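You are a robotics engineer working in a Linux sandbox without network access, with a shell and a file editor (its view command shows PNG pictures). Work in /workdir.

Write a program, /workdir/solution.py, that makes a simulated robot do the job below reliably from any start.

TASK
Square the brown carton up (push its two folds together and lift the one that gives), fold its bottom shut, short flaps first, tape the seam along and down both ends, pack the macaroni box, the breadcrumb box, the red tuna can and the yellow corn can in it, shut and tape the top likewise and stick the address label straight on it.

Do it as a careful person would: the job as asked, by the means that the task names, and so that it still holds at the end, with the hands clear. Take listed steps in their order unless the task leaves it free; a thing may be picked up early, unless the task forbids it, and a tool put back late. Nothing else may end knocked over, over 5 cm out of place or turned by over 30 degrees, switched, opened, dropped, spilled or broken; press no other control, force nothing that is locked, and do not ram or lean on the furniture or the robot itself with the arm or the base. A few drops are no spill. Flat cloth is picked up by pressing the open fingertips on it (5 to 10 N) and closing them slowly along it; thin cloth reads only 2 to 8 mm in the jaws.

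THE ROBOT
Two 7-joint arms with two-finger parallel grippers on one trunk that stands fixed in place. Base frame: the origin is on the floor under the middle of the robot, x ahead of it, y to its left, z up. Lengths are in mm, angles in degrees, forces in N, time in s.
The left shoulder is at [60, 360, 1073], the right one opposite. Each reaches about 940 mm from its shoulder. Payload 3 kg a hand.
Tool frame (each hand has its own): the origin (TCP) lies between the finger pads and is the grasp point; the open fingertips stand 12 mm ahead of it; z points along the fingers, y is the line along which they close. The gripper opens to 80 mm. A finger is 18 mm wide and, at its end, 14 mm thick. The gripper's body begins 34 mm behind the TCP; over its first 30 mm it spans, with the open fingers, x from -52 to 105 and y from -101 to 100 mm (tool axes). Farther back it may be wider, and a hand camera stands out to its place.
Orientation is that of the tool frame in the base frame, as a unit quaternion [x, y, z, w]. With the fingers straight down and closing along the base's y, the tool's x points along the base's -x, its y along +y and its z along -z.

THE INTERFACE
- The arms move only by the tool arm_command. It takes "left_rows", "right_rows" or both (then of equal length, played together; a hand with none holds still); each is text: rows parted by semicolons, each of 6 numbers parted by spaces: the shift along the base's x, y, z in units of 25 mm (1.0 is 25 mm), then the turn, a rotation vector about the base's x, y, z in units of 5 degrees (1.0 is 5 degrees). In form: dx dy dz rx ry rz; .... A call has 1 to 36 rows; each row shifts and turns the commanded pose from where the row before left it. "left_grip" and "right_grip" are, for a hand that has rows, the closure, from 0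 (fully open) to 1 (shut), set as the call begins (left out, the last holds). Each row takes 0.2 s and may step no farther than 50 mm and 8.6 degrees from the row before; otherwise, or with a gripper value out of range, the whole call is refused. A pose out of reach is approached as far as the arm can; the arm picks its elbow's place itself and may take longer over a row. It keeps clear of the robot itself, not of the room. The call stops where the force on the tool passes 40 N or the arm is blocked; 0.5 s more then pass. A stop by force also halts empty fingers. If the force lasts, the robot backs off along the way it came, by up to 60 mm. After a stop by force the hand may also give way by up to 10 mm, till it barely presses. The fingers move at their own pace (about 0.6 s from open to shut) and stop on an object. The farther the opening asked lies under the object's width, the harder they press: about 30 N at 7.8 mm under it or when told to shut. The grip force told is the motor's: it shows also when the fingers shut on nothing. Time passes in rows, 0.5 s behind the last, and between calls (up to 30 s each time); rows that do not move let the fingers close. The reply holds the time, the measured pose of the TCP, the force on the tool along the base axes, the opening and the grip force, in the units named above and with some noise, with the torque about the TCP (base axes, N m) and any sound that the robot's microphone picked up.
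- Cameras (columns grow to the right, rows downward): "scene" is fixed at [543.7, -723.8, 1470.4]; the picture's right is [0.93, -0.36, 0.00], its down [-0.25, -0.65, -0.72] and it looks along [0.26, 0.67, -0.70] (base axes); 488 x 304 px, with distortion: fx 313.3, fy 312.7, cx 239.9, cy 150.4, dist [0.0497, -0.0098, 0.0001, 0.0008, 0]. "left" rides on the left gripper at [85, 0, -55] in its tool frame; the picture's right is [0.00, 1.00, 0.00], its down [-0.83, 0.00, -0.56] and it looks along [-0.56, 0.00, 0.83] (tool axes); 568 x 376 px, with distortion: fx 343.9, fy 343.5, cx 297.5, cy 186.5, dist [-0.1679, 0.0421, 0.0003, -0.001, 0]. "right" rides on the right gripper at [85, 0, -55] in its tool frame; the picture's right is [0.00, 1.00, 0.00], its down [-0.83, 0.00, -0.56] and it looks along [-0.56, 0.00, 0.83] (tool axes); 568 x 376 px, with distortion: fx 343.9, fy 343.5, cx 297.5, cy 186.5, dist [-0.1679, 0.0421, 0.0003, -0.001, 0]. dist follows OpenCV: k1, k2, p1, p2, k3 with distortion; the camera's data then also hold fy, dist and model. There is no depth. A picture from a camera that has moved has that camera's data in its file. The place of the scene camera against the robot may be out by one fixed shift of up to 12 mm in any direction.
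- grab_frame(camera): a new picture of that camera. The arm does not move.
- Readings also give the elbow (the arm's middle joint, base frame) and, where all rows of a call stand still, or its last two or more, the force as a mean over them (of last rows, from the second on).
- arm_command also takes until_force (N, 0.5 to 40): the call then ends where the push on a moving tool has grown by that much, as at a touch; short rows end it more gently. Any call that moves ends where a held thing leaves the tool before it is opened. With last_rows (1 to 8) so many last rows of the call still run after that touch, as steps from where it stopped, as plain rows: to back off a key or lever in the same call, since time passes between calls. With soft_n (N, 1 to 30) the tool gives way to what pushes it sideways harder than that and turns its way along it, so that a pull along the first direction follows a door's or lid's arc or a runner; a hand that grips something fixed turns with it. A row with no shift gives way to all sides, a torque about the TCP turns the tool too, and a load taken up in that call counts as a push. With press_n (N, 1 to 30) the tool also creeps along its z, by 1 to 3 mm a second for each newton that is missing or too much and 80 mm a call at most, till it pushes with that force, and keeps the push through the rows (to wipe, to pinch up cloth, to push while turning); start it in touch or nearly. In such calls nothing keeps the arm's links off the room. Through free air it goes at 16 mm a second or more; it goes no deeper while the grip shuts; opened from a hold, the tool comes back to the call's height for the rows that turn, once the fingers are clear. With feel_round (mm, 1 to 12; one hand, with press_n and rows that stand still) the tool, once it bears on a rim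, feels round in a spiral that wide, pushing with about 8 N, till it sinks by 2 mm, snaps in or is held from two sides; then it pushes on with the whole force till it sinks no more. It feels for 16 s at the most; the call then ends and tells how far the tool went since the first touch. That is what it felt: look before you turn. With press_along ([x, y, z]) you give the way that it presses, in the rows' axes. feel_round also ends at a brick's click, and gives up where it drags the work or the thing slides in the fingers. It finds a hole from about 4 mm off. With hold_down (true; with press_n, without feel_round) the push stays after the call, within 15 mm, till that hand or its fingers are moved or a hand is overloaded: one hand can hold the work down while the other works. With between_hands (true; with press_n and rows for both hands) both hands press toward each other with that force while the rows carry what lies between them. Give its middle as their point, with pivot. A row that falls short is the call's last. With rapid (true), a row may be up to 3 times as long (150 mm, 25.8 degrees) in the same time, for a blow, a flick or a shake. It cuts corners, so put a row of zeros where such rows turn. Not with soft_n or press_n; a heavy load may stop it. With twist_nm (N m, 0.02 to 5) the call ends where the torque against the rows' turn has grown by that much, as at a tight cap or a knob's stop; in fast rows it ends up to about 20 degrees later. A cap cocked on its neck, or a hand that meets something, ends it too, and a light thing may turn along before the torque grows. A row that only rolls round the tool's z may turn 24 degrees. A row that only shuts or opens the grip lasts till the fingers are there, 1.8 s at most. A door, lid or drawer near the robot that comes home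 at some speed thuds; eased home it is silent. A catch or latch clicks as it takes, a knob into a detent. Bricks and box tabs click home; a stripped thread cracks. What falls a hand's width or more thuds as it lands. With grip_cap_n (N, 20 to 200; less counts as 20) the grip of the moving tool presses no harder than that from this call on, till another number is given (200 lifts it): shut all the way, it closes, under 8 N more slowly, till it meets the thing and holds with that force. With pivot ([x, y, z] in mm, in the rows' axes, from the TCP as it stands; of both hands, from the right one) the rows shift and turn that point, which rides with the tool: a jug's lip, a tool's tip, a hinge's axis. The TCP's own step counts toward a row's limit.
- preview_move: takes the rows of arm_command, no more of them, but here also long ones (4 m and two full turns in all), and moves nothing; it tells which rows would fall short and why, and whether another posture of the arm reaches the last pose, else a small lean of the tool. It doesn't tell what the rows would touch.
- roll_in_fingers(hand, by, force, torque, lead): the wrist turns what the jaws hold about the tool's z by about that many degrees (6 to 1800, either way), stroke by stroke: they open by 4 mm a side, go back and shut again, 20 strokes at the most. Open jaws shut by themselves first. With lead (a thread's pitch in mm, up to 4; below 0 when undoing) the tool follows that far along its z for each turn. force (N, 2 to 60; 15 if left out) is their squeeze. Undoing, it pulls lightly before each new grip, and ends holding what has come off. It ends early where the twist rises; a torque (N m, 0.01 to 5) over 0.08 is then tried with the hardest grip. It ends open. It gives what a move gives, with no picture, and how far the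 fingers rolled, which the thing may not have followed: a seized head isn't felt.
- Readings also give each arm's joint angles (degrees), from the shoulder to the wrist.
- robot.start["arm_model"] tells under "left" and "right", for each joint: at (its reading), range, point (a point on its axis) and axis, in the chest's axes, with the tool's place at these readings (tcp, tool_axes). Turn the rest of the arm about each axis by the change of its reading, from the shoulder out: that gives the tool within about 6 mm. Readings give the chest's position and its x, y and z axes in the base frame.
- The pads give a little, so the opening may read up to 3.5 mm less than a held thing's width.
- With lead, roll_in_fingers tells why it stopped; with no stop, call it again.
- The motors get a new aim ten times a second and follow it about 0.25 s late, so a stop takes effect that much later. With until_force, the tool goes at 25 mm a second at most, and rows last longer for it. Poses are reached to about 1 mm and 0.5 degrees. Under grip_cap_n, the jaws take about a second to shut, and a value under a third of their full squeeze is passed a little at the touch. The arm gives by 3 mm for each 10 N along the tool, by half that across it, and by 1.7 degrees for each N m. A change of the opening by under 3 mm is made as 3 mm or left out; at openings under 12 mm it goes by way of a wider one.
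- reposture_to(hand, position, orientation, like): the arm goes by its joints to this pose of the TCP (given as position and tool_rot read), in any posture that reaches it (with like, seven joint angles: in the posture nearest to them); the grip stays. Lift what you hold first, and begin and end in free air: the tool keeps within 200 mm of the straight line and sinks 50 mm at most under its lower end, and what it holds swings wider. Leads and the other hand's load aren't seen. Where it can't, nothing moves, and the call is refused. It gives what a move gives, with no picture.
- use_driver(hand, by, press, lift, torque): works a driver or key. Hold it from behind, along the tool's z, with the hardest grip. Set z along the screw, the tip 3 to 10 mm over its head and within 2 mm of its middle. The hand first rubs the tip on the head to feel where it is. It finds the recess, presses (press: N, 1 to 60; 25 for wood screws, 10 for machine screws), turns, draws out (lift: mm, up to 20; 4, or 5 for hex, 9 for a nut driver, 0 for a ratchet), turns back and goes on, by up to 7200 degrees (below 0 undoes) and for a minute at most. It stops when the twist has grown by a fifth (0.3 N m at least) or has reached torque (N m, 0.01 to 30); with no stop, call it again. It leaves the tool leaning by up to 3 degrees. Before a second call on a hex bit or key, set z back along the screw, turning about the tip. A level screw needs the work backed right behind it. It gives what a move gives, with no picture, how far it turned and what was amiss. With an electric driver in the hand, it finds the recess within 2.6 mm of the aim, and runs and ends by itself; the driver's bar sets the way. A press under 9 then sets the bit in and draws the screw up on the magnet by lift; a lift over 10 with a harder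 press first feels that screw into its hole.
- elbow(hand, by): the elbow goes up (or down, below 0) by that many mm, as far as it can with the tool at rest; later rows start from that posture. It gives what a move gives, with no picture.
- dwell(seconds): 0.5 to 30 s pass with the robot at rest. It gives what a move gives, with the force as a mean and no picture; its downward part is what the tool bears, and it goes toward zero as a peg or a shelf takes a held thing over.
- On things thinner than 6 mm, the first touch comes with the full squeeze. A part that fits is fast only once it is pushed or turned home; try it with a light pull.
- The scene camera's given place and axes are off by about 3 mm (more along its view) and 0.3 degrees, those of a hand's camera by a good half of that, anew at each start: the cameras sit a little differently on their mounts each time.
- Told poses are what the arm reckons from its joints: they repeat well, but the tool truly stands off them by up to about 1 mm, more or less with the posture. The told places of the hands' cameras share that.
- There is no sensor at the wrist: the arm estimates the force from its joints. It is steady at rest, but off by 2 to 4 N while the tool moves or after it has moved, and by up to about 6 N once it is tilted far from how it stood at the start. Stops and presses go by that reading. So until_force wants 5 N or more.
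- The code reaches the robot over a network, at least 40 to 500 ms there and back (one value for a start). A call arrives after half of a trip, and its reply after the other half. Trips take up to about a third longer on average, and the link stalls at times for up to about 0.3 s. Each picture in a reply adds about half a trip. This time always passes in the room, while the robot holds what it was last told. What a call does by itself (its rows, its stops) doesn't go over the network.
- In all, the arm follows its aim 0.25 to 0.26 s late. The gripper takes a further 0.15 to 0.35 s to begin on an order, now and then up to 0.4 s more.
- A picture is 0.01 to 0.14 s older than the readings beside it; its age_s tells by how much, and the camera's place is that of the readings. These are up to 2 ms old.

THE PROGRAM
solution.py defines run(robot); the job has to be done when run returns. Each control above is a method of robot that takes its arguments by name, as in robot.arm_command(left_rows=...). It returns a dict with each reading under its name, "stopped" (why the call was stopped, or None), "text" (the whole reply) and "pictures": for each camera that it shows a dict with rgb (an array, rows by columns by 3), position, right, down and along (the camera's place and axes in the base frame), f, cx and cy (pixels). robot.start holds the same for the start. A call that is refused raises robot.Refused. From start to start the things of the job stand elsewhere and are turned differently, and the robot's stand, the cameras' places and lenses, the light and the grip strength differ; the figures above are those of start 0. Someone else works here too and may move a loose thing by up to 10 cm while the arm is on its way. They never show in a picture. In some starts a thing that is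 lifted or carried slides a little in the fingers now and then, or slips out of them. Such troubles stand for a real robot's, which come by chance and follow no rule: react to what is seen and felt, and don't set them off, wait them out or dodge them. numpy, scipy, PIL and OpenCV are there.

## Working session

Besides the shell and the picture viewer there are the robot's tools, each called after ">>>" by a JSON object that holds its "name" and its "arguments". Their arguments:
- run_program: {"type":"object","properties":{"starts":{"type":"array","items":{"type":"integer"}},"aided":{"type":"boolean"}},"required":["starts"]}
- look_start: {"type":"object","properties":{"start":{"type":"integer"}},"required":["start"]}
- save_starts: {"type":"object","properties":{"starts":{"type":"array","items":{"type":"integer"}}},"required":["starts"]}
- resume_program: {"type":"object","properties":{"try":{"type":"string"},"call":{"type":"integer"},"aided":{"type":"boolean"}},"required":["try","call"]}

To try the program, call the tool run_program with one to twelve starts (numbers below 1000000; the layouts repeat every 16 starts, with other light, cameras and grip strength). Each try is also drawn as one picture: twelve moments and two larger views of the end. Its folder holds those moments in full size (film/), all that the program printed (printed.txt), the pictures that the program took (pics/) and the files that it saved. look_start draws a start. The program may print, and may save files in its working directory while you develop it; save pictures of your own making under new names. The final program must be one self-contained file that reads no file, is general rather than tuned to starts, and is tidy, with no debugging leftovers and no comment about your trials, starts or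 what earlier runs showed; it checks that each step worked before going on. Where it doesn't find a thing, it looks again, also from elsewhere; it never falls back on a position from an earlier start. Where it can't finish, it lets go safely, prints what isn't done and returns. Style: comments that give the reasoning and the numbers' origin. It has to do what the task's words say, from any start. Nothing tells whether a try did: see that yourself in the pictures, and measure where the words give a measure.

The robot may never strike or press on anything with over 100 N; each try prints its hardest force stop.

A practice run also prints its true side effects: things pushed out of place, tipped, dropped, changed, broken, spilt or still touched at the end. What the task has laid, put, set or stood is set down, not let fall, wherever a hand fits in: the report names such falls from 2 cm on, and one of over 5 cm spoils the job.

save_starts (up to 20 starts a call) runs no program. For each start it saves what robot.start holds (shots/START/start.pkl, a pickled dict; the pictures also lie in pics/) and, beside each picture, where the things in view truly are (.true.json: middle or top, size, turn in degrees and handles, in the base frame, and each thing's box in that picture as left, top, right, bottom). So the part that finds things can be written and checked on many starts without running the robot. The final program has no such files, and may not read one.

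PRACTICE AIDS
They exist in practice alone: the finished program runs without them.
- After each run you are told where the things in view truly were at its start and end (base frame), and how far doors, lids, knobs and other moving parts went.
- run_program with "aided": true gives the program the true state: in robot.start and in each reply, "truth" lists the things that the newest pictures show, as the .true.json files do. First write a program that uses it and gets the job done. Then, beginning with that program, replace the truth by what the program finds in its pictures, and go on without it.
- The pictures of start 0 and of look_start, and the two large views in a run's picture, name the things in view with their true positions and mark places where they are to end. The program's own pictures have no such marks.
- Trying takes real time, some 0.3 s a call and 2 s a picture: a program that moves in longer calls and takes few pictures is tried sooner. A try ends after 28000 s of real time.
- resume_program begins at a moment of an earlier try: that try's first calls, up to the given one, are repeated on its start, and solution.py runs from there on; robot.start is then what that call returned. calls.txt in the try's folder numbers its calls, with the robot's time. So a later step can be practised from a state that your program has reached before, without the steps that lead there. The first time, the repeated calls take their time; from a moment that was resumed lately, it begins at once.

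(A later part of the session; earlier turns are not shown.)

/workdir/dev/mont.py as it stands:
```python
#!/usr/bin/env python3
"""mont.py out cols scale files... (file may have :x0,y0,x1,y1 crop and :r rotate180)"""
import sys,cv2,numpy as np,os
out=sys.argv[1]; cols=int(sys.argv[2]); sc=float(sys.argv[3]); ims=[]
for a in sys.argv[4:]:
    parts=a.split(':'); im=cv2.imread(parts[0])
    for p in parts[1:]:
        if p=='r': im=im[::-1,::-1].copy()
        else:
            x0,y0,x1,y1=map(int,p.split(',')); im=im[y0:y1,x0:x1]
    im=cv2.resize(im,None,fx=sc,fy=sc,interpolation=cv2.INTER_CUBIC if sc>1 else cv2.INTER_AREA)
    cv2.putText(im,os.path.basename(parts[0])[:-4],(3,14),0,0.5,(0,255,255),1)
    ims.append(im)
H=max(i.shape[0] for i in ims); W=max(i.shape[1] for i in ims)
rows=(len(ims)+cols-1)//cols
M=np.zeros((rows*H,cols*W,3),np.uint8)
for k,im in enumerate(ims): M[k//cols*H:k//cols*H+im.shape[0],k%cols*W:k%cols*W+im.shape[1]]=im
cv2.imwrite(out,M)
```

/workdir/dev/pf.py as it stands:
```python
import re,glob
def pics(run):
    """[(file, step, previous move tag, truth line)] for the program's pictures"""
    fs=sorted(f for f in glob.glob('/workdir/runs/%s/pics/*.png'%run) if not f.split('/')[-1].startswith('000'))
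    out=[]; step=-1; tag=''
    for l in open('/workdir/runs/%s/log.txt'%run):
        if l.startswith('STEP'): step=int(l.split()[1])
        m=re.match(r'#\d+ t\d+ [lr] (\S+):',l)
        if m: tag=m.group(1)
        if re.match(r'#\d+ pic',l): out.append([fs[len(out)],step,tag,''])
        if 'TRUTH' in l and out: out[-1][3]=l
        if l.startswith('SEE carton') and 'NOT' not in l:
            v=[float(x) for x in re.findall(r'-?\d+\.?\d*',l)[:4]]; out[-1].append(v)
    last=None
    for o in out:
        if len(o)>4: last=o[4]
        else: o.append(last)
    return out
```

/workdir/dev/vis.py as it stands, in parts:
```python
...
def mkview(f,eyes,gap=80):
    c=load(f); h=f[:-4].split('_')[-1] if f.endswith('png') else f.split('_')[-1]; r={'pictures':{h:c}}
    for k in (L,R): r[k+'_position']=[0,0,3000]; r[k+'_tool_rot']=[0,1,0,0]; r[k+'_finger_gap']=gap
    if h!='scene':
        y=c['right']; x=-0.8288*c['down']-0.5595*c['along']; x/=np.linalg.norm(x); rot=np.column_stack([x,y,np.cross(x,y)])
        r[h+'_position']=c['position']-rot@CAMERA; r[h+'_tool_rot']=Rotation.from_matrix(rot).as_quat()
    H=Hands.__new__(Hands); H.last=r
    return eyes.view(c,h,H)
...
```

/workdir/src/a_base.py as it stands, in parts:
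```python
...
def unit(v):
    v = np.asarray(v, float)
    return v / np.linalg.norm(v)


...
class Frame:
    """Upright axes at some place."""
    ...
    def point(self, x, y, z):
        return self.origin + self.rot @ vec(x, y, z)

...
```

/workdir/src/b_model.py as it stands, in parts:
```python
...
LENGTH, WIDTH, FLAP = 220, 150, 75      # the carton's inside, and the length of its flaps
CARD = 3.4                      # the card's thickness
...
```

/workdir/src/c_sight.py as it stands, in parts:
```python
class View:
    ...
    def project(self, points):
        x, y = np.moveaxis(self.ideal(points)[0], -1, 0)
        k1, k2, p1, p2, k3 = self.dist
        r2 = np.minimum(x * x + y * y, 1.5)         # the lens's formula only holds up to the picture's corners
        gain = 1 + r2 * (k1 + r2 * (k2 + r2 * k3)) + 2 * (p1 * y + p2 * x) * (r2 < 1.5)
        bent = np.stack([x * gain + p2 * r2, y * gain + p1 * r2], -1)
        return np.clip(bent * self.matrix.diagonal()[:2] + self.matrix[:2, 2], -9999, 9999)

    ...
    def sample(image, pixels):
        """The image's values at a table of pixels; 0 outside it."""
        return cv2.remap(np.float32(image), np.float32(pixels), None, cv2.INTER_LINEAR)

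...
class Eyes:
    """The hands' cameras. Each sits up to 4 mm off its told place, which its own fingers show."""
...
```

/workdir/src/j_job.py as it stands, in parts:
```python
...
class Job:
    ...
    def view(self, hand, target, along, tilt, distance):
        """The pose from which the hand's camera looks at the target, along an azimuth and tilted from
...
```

```bash
cd /workdir; cat > dev/i7.py <<'E'
exec(open('/workdir/dev/vis.py').read())
from pf import pics
def contrasts(views, carton):
    end = LENGTH / 2 + CARD
    places = [(x, 0, Z) for x in range(-100, 101, 25)] + [(s * end, z, s * X) for s in (-1, 1) for z in (-12, -25, -35)]
    def contrast(view, x, z, normal):
        points = np.array([[carton.point(x, side * y, z) for y in (4, 8, 12, 36, 42, 48) for side in (-1, 1)]])
        pixels = view.project(points)
        if unit(view.position - points[0, 0]) @ carton.rot @ normal < 0.2 or view.sample(view.open, pixels).min() < 0.9: return 0
        w = view.sample(view.warmth, pixels)[0]
        return np.median(w[:6]) - np.median(w[6:])
    return np.array([[contrast(v,*p) for p in places] for v in views])
F=[]
for run in sys.argv[1:]:
    e=Eyes(); P=pics(run); [mkview(p[0],e) for p in P[:20] if p[2]!='run_gun']
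    for i,(f,step,tag,t,c) in enumerate(P):
        if tag=='tape':
            C=Frame(c[:3],c[3]); print(f[14:]); print((100*contrasts([mkview(g[0],e) for g in P[i-3:i+1]],C)).astype(int)); F+=[g[0] for g in P[i-3:i+1]]; break
open('/tmp/F','w').write(' '.join(F))
E
python3 dev/i7.py 041_start0 041_start7;  python3 dev/mont.py /tmp/m.png 4 0.7 $(cat /tmp/F)
```

```text
041_start0/pics/200_right.png
[[ 51  26   1 -11 -15 -10   1  19  37   0   0   0   0   0   0]
 [ 76  76  76  75  74  73  72  72  75  27   0   0   0   0   0]
 [  0   0   0   0   0   0   0   0  35   0   0   0  50  51  51]
 [ 38  46  51  52  53  52  52  52  53   1   2   0   0   0   0]]
041_start7/pics/215_right.png
[[ 45  21  -1 -12 -14  -9   2  19  35   0   0   0   0   0   0]
 [ 72  73  73  73  73  72  73  74  74  46  30  28   0   0   0]
 [  0   0   0   0   0   0   0   0  53   0   0   0  49  47  48]
 [ 41  47  52  54  53  53  52  51  52  64  59  57   0   0   0]]
```

View /tmp/m.png

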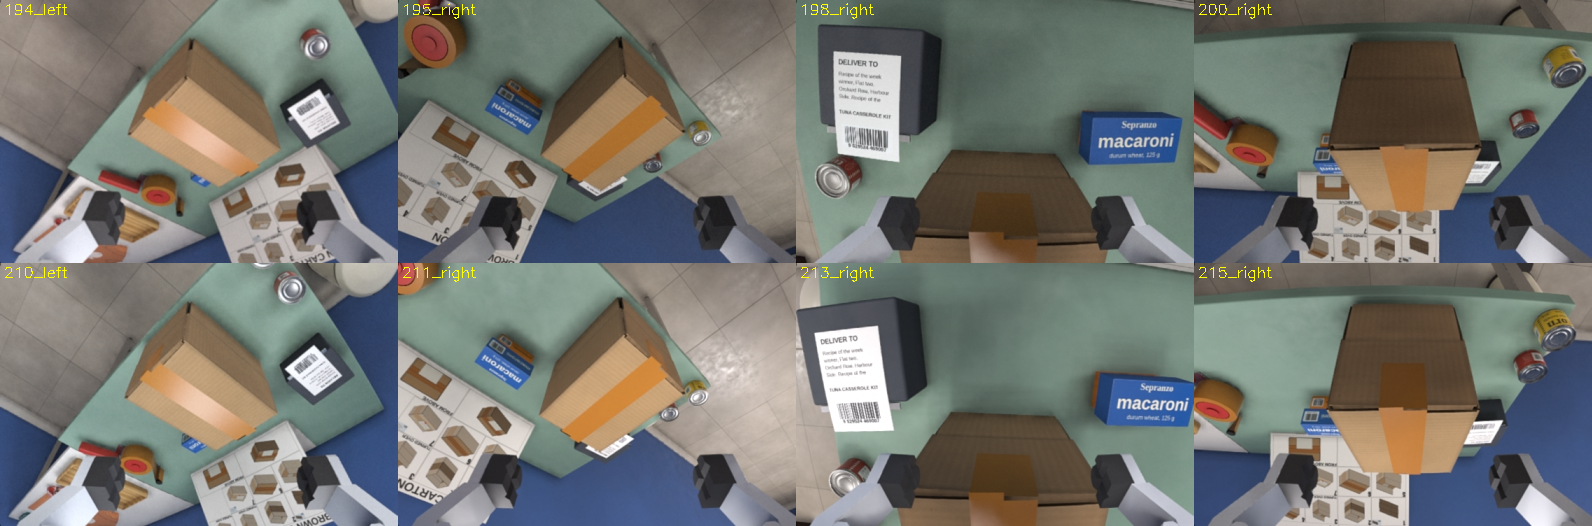

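```bash
cd /workdir; for r in 041_start0 041_start7 039_start2 039_start15 039_start4 039_start7 038_start12; do echo $r; grep "SEE carton\|run_gun\|roll:\| tape:" runs/$r/log.txt | grep -B1 "rip, rip, rip, rip" -A2 | grep -v "^--\| l " | sed 's/ q .* heard/ heard/; s/#[0-9]* t[0-9]* r//' | cut -c1-130; done
```

```text
041_start0
 run_gun:1431 e2.0/0.5 473.6 -104.3 1103.8 F 1.9 -4.3 -0.7 T 0.17 0.05 0.27 g22.1 heard: rip, rip, rip, rip
 run_gun:1433 e3.4/2.6 401.2 -106.8 994.6 F 1.9 -3.9 4.2 T 0.20 -0.99 0.32 g27.5 heard: rip
 run_gun:1436 e1.7/0.3 402.5 -108.0 1207.9 F -0.1 -3.8 -5.7 T 0.32 0.62 0.01 g21.8 heard: snap
 run_gun:1431 e1.5/0.6 478.5 -104.0 1103.1 F 0.9 -2.8 0.3 T 0.30 -0.10 -0.02 g22.1 heard: rip, rip, rip, rip
 run_gun:1433 e2.1/2.2 406.6 -108.1 993.3 F 0.0 -4.6 4.2 T 0.14 -1.02 0.13 g27.9 heard: rip
 run_gun:1436 e1.1/0.3 407.7 -107.7 1207.3 F 1.3 -4.4 -5.5 T 0.15 0.70 0.16 g22.1 heard: rip, snap
 run_gun:1431 e1.6/0.8 479.2 -104.8 1103.4 F 0.6 -4.4 1.7 T 0.24 -0.06 0.03 g22.1 heard: rip, rip, rip, rip
 run_gun:1433 e3.1/2.6 406.8 -109.0 994.3 F -0.2 -4.6 4.9 T 0.13 -0.92 0.10 g27.5 heard: rip, rip
 run_gun:1436 e1.1/0.1 408.5 -109.9 1207.7 F 0.1 -4.8 -4.5 T 0.08 0.54 0.02 g22.1 heard: rip, snap
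041_start7
 run_gun:1431 e2.1/0.7 473.6 -182.0 1103.8 F 3.4 -1.4 2.8 T -0.20 -0.33 0.32 g22.0 heard: rip, rip, rip, rip
 run_gun:1433 e3.8/1.2 398.7 -183.5 991.9 F -4.2 -0.1 -3.1 T -0.04 1.06 0.17 g22.4 heard: rip, rip
 run_gun:1436 e2.1/0.5 401.9 -184.3 1207.9 F 2.1 -0.9 -3.9 T -0.10 0.09 0.21 g22.4 heard: snap
 run_gun:1431 e1.6/0.3 456.0 -173.3 1030.7 F 1.3 -1.1 2.5 T -0.22 -0.30 0.05 g22.0 heard: rip, rip, rip, rip
 run_gun:1433 e3.3/1.4 381.2 -172.0 918.9 F -4.1 0.0 -2.5 T -0.11 1.02 0.21 g22.7 heard: rip, rip, snap, rip
 run_gun:1436 e1.2/0.4 385.1 -172.2 1135.0 F 2.3 -0.4 -4.2 T -0.03 0.17 0.17 g22.4 heard: snap
039_start2
 tape:1240 e2.4/0.7 470.8 -114.8 1104.1 F -0.8 0.2 4.3 T -0.27 -0.38 -0.36 g21.9 heard: rip, rip, rip, rip
 tape:1241 e3.3/1.7 396.2 -116.2 991.3 F -7.5 1.2 1.4 T -0.41 0.83 -0.24 g21.9 heard: rip, rip
 tape:1243 e1.8/0.1 399.7 -115.7 1208.1 F -1.9 0.2 -2.4 T -0.18 0.15 -0.42 g21.9 heard: snap
 tape:1240 e2.1/0.5 499.4 -110.6 1030.9 F -0.4 0.9 5.5 T -0.46 -0.22 -0.25 g21.9 heard: rip, rip, rip, rip
 tape:1241 e2.8/1.5 425.7 -110.4 919.0 F -7.9 -0.4 0.5 T -0.34 0.71 -0.16 g21.9 heard: rip, rip
 tape:1243 e2.3/0.3 428.3 -111.1 1135.6 F -2.5 0.2 -1.6 T -0.13 0.37 -0.53 g21.9 heard: snap
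039_start15
 tape:1240 e2.6/0.4 474.3 -175.2 1104.3 F -1.6 -5.2 1.9 T 0.08 -0.44 0.25 g21.8 heard: rip, rip, rip, rip
 tape:1241 e2.7/1.8 399.8 -173.5 992.4 F -5.1 -3.8 -2.6 T -0.05 0.70 0.50 g21.8 heard: rip, rip
 tape:1243 e2.0/0.7 403.4 -174.3 1207.9 F -0.9 -5.8 -4.5 T 0.07 0.07 0.17 g21.8 heard: snap
 tape:1240 e1.1/0.5 461.0 -175.0 1030.2 F 0.8 -5.8 2.0 T 0.05 -0.52 0.29 g21.8 heard: rip, rip, rip, rip
 tape:1241 e2.2/1.2 387.2 -173.9 919.2 F -3.5 -4.4 -3.7 T 0.13 0.46 0.40 g21.8 heard: rip, rip
 tape:1243 e1.5/0.2 390.1 -174.1 1135.6 F -0.4 -6.8 -5.1 T 0.17 -0.05 0.19 g21.8 heard: snap
039_start4
039_start7
 tape:1240 e1.9/0.8 473.4 -175.8 1103.6 F 5.3 -0.3 1.6 T 0.01 -0.29 0.39 g22.0 heard: rip, rip, rip, rip
 tape:1241 e3.0/1.7 398.7 -174.9 991.6 F -3.9 -0.4 -2.6 T -0.27 1.02 0.24 g22.2 heard: rip, rip
 tape:1243 e2.5/0.3 401.5 -175.5 1208.3 F 2.0 -0.1 -3.1 T -0.11 0.25 0.31 g22.2 heard: snap
038_start12
 tape:1241 e0.9/0.4 487.5 -179.2 1031.9 F -2.9 2.1 -3.5 T 0.18 0.16 -0.34 g21.9 heard: rip, rip, rip, rip
 tape:1242 e0.8/0.3 478.2 -179.7 1029.2 F -2.2 1.9 -5.5 T 0.34 0.27 -0.18 g21.9 q -4 3 0 143 84 92 -9 
 tape:1242 e1.5/0.6 468.7 -179.2 1027.2 F -1.3 3.4 -4.4 T 0.02 0.20 -0.16 g21.9 q -4 2 0 145 84 92 -11 
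```

```bash
cd /workdir; ls runs | tail -32 | tr '\n' ' '; cat dev/h2.py | head -50; for r in runs/03[5-8]*; do echo $r; grep "heard" $r/log.txt | sed 's/ q .* heard/ heard/; s/#[0-9]* t[0-9]* r//; s/ T .* g/ g/' | cut -c1-110 | tail -7; done
```

```text
028_start11 029_start11 029_start15 029_start2 029_start6 030_start11 031_start11 032_start12 032_start15 032_start2 032_start4 032_start7 032_start8 033_start12 034_start12 035_start12 036_start12 037_start12 038_start12 039_start0 039_start15 039_start2 039_start4 039_start7 039_start8 040_start0 041_start0 041_start3 041_start4 041_start7 041_start8 041_start9 _mv=Hands.move
def mv(s,hand,*poses,**k):
    import sys
    if sys._getframe(1).f_code.co_name=='roll' and k.get('step') in (5,6):
        for p,rot in poses:
            p0,r0=s.aim[hand]; r=turn_between(r0,rot)
            n=1+int(np.linalg.norm(p+rot@vec(-188,-34,0)-p0-r0@vec(-188,-34,0))/8)
            for t in np.linspace(0,1,n+1)[1:]:
                _mv(s,hand,(p0+t*(p-p0),Rotation.from_rotvec(np.radians(r*t)).as_matrix()@r0),**k)
                q,rq=s.pose(hand); log('      roller',(q+rq@vec(-188,-34,0)-JOB[0].carton.origin)@JOB[0].carton.rot)
    else: _mv(s,hand,*poses,**k)
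Hands.move=mv
JOB=[]
_i=Job.__init__
def ini(s,r): _i(s,r); JOB.append(s)
Job.__init__=ini
def run(robot):
    job=play(robot,14); h=job.hands; c=job.carton
    job.travel_alone(R,c.tip((LENGTH/2+55,0,45),0,20),1000,gap=80); job.look(R)
    h.travel({R:job.view(R,c.point(-113,0,-40),0,65,250)},1000); job.look(R)
runs/035_start12
runs/036_start12
 tape:1236 e1.4/0.6 471.3 -178.4 1104.4 F -1.8 1.1 -1.1 g21.9 heard: rip, rip, rip, rip
 tape:1237 e0.4/1.0 395.4 -178.8 972.3 F -4.7 1.9 -5.2 g21.9 heard: rip, rip
 tape:1239 e1.5/0.7 402.5 -180.1 1207.6 F -1.3 1.3 -5.7 g21.9 heard: snap
 tape:1230 e1.1/1.6 818.5 -170.5 985.2 F 4.7 3.6 -6.6 g23.1 heard: rip
 tape:1231 e2.1/0.4 754.3 -171.0 1058.0 F -0.1 3.4 1.0 g21.9 heard: snap, rip, rip, rip, rip
 tape:1236 e0.9/0.2 482.9 -178.0 1032.1 F -0.8 5.2 -1.8 g21.9 heard: rip, rip, rip, rip
 tape:1239 e1.5/0.3 414.1 -180.2 1135.7 F -1.4 2.8 -6.6 g21.9 heard: snap
runs/037_start12
runs/038_start12
 tape:1236 e1.7/0.2 769.6 -171.6 1057.3 F -0.9 0.8 1.9 g21.9 heard: rip
 tape:1241 e0.9/0.4 487.5 -179.2 1031.9 F -2.9 2.1 -3.5 g21.9 heard: rip, rip, rip, rip
 tape:1242 e1.4/0.7 424.5 -180.6 982.0 F -6.0 3.2 -4.4 g21.9 heard: rip
 tape:1242 e1.0/0.8 411.2 -181.4 949.9 F -5.8 1.0 -5.2 g22.5 heard: rip
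 tape:1242 e0.9/0.8 411.7 -181.4 928.9 F -6.1 4.2 -6.8 g22.5 heard: rip
 tape:1242 e0.7/0.8 411.5 -181.6 907.3 F -8.4 4.0 -6.8 g22.5 heard: snap, rip
 tape:1244 e1.0/0.8 419.1 -181.8 1135.1 F -2.4 1.0 -6.9 g22.2 heard: snap
```

```bash
cd /workdir; for r in 041_start9 041_start8 041_start7; do W=150 dev/s $r | sed -n '/STEP 1 /,/STEP 2/p' | grep -v "pic \|look_at" | cut -d' ' -f3- | head -22; done; grep "SEE flat\|SEE goods corn" runs/041_start9/log.txt | tail -2
```

```text
square the carton up
l square_up:1184 e0.8/0 668 -51 823 F -0 0 0 g48 
r square_up:1184 e0.2/0 665 -452 831 F 0 1 -0 g48 
l square_up:1185 e0.7/0 668 -50 766 F 0 -0 1 g48 
r square_up:1185 e0.4/0 665 -453 775 F -0 0 -0 g48 
l square_up:1187 e12.4/1 671 -59 763 F -3 26 6 g48 
r square_up:1187 e13.8/1 665 -445 772 F 0 -25 -0 g48 
l square_up:1190 e5.2/1 670 -53 764 F -0 10 4 g48 
r square_up:1190 e5.4/0 667 -376 896 F 0 -9 -1 g48 
r square_up:1192 e0.5/0 665 -450 796 F 0 1 -0 g48 
l square_up:1198 e0.9/0 509 -213 772 F 0 -2 -0 g60 
l square_up:1199 e2.0/0 552 -214 768 F -0 -1 -1 g60 
l square_up:1200 e6.1/0 553 -214 767 F -1 -0 13 g60 
r square_up:1201 e0.8/0 672 -187 860 F 0 -0 0 g48 
r square_up:1203 e0.6/0 668 -346 908 F -0 1 -0 g48 
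l square_up:1204 e0.9/0 500 -212 770 F 1 -1 -0 g60 
l reposture_to 537 -32 1166 F -0 -2 -0 g80 
r reposture_to 540 -324 1169 F -0 0 0 g80 
NOT did not see the squared carton
recent call last):
not see the squared carton

square the carton up
l square_up:1184 e0.3/0 666 127 822 F 0 -3 1 g48 
r square_up:1184 e0.5/0 660 -274 831 F 0 -0 0 g47 
l square_up:1185 e0.6/0 666 127 766 F 0 -0 0 g48 
r square_up:1185 e0.7/0 660 -273 775 F 0 -0 -0 g47 
l square_up:1187 e13.8/0 668 120 763 F -0 24 5 g48 
r square_up:1187 e13.7/0 661 -266 771 F 0 -27 0 g47 
l square_up:1190 e5.4/1 667 125 765 F -2 9 7 g48 
r square_up:1190 e5.5/0 663 -197 895 F -0 -10 0 g47 
r square_up:1192 e1.0/0 659 -270 796 F 1 0 -0 g47 
l square_up:1198 e1.0/0 506 -33 770 F -2 -4 0 g60 
l square_up:1199 e0.8/0 550 -33 770 F -2 -6 -0 g60 
l square_up:1200 e6.5/0 551 -34 767 F -4 -3 16 g60 
r square_up:1201 e15.3/0 670 -14 874 F -12 -20 29 g48 
r square_up:1203 e0.4/0 664 -168 908 F -1 0 -0 g47 
l square_up:1204 e0.2/0 498 -32 771 F -3 -5 1 g60 
l reposture_to 537 145 1168 F -0 -0 -0 g80 
[667 -27 906.8] y-2 [17.8] q0.78/0.89/487 ERR [-1 -3 0. ] 89.4
recent call last):
stands 18 degrees out of square

square the carton up
l square_up:1184 e1.8/0 661 -127 824 F 1 1 -1 g48 
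r square_up:1184 e0.5/0 672 -529 831 F -0 0 0 g48 
l square_up:1185 e1.0/0 662 -126 766 F 1 0 -1 g48 
r square_up:1185 e1.4/0 672 -528 773 F -0 -0 -0 g48 
l square_up:1187 e12.4/1 666 -136 762 F -3 29 5 g48 
r square_up:1187 e14.8/1 671 -523 772 F 3 -27 0 g48 
l square_up:1190 e5.5/1 665 -130 764 F -0 13 4 g48 
r square_up:1190 e5.3/0 672 -452 896 F -0 -10 0 g48 
r square_up:1192 e1.0/0 673 -525 796 F -0 0 0 g48 
l square_up:1198 e0.4/0 509 -294 771 F 1 -2 -1 g60 
l square_up:1199 e1.2/0 554 -294 769 F 0 -2 -2 g60 
l square_up:1200 e5.7/0 554 -295 766 F 0 -1 9 g59 
r square_up:1201 e13.7/0 671 -266 873 F -11 -9 31 g48 
r square_up:1203 e0.8/0 672 -423 908 F -0 0 -1 g48 
l square_up:1204 e0.7/0 501 -294 771 F 1 -3 -2 g60 
r reposture_to 537 -399 1168 F 0 0 0 g80 
[ 671 -252 906.8] y-0 [-2.3] q0.96/0.98/440 ERR [-0 0 0. ] 89.8
call 99 real 161
stand it bottom up
SEE flat  [ 670.8 -252.2  750. ] y-1.6  q0.90/0.99/559 ERR [ 0.1 -1.2  0. ] -0.6
SEE goods corn [586.7  60.9 750. ] y93.9  q1.00/1.00/54 ERR [-0.3 -2.1  0. ] 0.0
```

View /workdir/runs/041_start9/film.png

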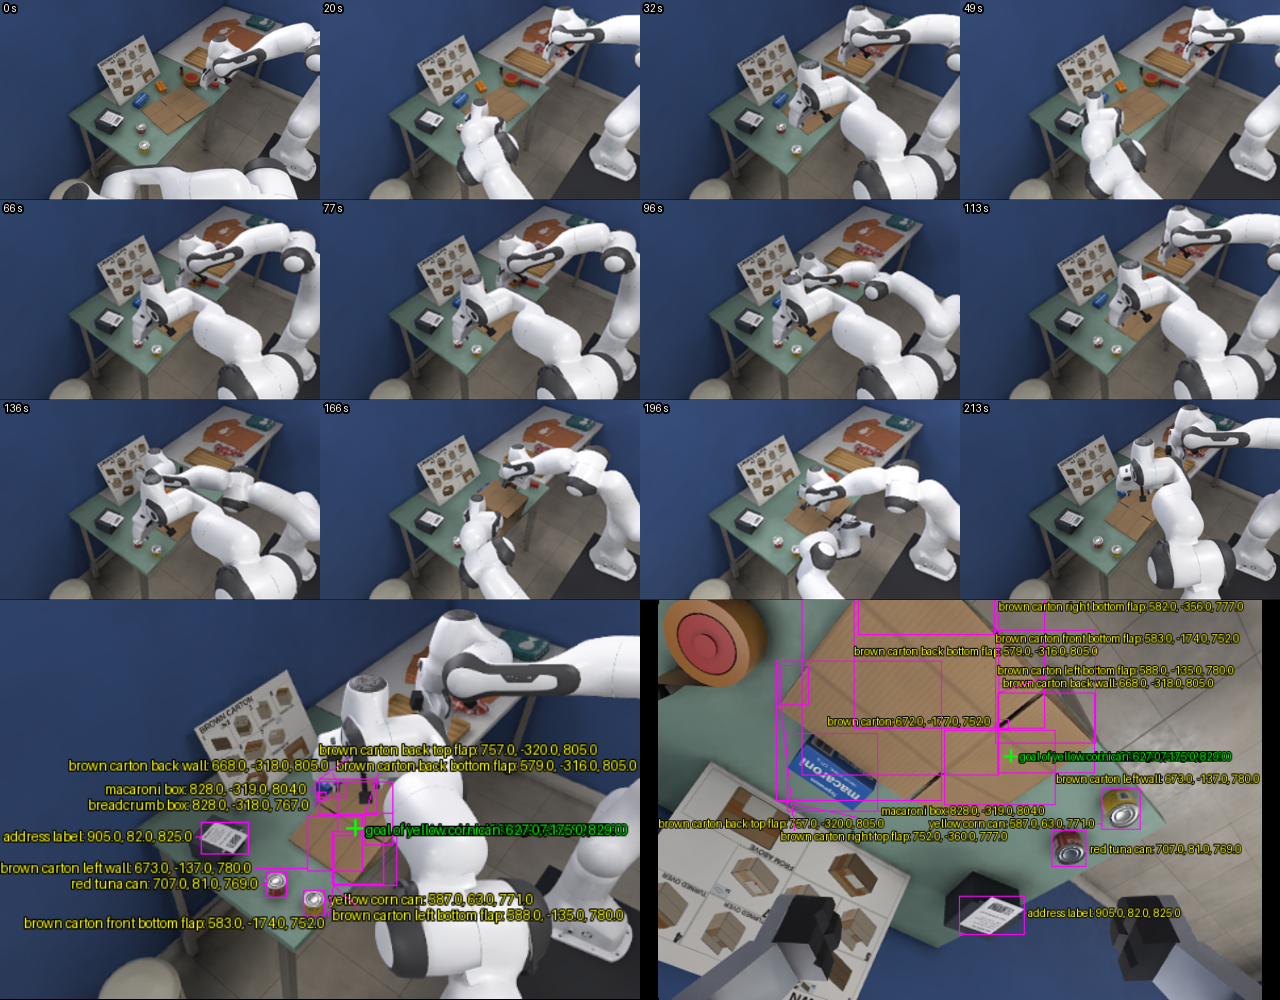

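```bash
cd /workdir; grep "SEE tube" runs/0[34]*/log.txt | sed 's/log.txt:SEE tube//; s/ERR.*//' | cut -c6-90; grep -h "square_up" runs/039_start*/log.txt | awk '$3=="r"' | grep -v "e[0-5]\.[0-9]/" | awk '$8>850' | cut -c1-100; ls runs/041_start8/film; sed -n '/STEP 1 /,$p' runs/041_start8/log.txt | grep TRUTH | cut -c1-600 | tail -1
```

```text
035_start12/  NOT did not see the squared carton
036_start12/  [ 665.7 -272.6  906.8] y0.9 [-1.9] q0.96/0.92/431 
039_start0/  [671.7 -92.9 906.8] y-0.7 [-2.1] q0.94/0.98/440 
039_start15/  [ 674.  -229.1  906.8] y-2.2 [-0.3] q0.95/0.98/438 
039_start2/  [ 669.9 -107.4  906.8] y0.4 [-1.9] q0.96/0.98/432 
039_start7/  [ 670.3 -258.9  906.8] y-0.2 [1.2] q0.96/0.97/440 
041_start0/  [671.  -90.3 906.8] y-0.2 [-2.2] q0.94/0.98/440 
041_start4/  [ 669.7 -274.2  906.8] y-1.5 [-2.3] q0.95/0.97/435 
041_start7/  [ 671.4 -252.9  906.8] y-0.2 [-2.3] q0.96/0.98/440 
041_start8/  [667.9 -27.1 906.8] y-2.6 [17.8] q0.78/0.89/487 
041_start9/  NOT did not see the squared carton
#73 t139 r square_up:1054 e8.0/0.6 669.0 -107.3 873.7 F -4.2 -4.2 14.6 T 0.23 0.14 0.03 g47.9 q 45 3
#131 t238 r square_up:1054 e7.9/0.5 673.1 -239.4 873.6 F -4.0 -0.3 18.1 T 0.06 0.18 0.06 g47.9 q 56 
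#68 t140 r square_up:1054 e7.8/0.2 668.1 -120.9 873.4 F -3.7 -6.2 16.6 T 0.06 -0.01 0.19 g48.1 q 27 
#92 t173 r square_up:1054 e8.2/0.4 670.2 -267.1 873.9 F -4.3 -1.5 17.8 T -0.14 0.03 0.03 g48.0 q 54 
00_0s.png
01_15s.png
02_33s.png
03_46s.png
04_72s.png
05_83s.png
06_105s.png
07_122s.png
08_149s.png
09_169s.png
10_207s.png
11_217s.png
   TRUTH address label [756, 235, 825] y-74 t0; back W 107@[668, -45, 899]; back b 0; back t -1; breadcrumb box [823, -144, 767] y94 t0; brown carton [670, -2, 752] y-92 t0; left W 73@[674, 88, 826]; left b 0; left t 6; macaroni box [826, -148, 804] y-92 t0; red tuna can [614, 260, 769] y-170 t0; right W 73@[665, -136, 825]; right b -1; right t -0; yellow corn can [915, 127, 771] y164 t0
```

View /workdir/runs/041_start8/film.png

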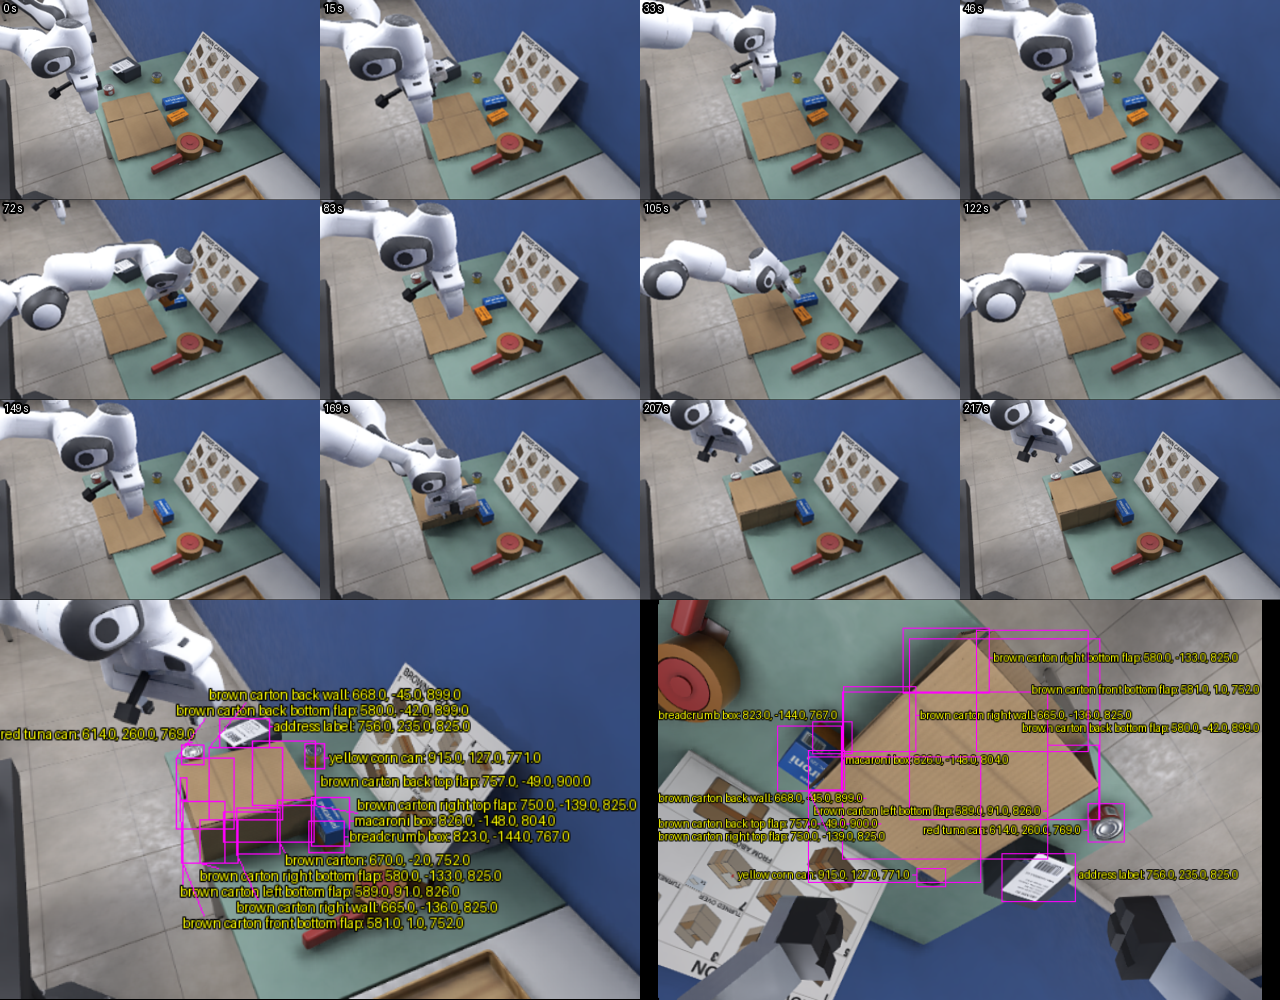

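```bash
cd /workdir; W=170 dev/s 041_start3 | cut -d' ' -f1,3- | tail -22; grep "slide_goo" runs/041_start*/log.txt | grep "e[2-9]\.[0-9]/" | sed 's/log.txt:#[0-9]* t[0-9]*//; s/ T .* g/ g/' | cut -c9-120
```

```text
#11 left
#12 right
SEE [669 -94 750. ] y0 q0.99/1.00/541 
SEE maca [890 36 750. ] y78 q1.00/1.00/93 ERR [-2 -0 0. ] -0.1
SEE brea [ 922 -196 750. ] y91 q1.00/1.00/39 ERR [-5 -2 0. ] 0.2
SEE tuna [688 276. 750. ] y-1 q1.00/1.00/40 ERR [-0 0. 0. ] 0.0
SEE corn [587 250 750. ] y-21 q1.00/1.00/53 ERR [-0 -0 0. ] 0.0
SEE [ 656 -429 779. ] y10 q0.95/0.99/147 ERR [-1 0 0. ] 0.5
SEE [791 244. 825. ] y-0 q1.00/1.00/33 ERR [ 0 -1. 0. ] -0.0
#13 r travel_al:938 e1.0/0 854 -210 861 F 2 -1 0 g80 
#13 l travel_al:938 e0.6/0 519 320 1100 F 0 0 0 g80 
#14 right
SEE brea [ 926 -193 750. ] y91 q1.00/1.00/106 ERR [-1 0 0. ] 0.4
#15 r slide_goo:1073 e0.2/0 920 -194 810 F 0 0 1 g0 
#16 r slide_goo:1075 e0.5/0 854 -214 796 F 0 -0 2 g0 
#17 r slide_goo:1079 e1.0/0 806 -224 868 F 0 -1 0 g0 
#18 r slide_goo:1080 e0.9/0 806 -223 868 F 0 -1 1 g79 
#19 right
SEE brea [ 819 -386. 750. ] y128 q0.80/0.95/19 ERR [-101 -184. 0. ] 37.3
Traceback recent call last):
<run_path>.Trouble: breadcrumb box is out of reach

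_start0/ r slide_goo:1075 e3.1/0.3 857.5 -285.9 798.7 F 0.8 -1.1 5.0 g0.0 q 7 60 -8 84 -33 -12 -143 
_start0/ r slide_goo:1080 e2.1/0.4 806.5 -289.9 866.3 F -2.1 -0.8 -0.7 g79.9 q 11 45 -13 102 -35 -15 -140 
_start7/ r slide_goo:1075 e3.6/0.5 862.1 -206.5 805.3 F 5.8 2.1 8.9 g0.0 q 7 61 0 81 -21 -9 -162 
_start8/ r slide_goo:1075 e3.0/0.3 872.6 -57.4 804.7 F 2.8 -0.3 5.5 g0.0 q 19 71 0 62 -16 1 -162 
_start9/ r slide_goo:1075 e2.8/0.2 848.2 -190.9 804.3 F 4.5 2.9 3.1 g0.0 q 11 60 -4 84 -26 -10 -152 
```

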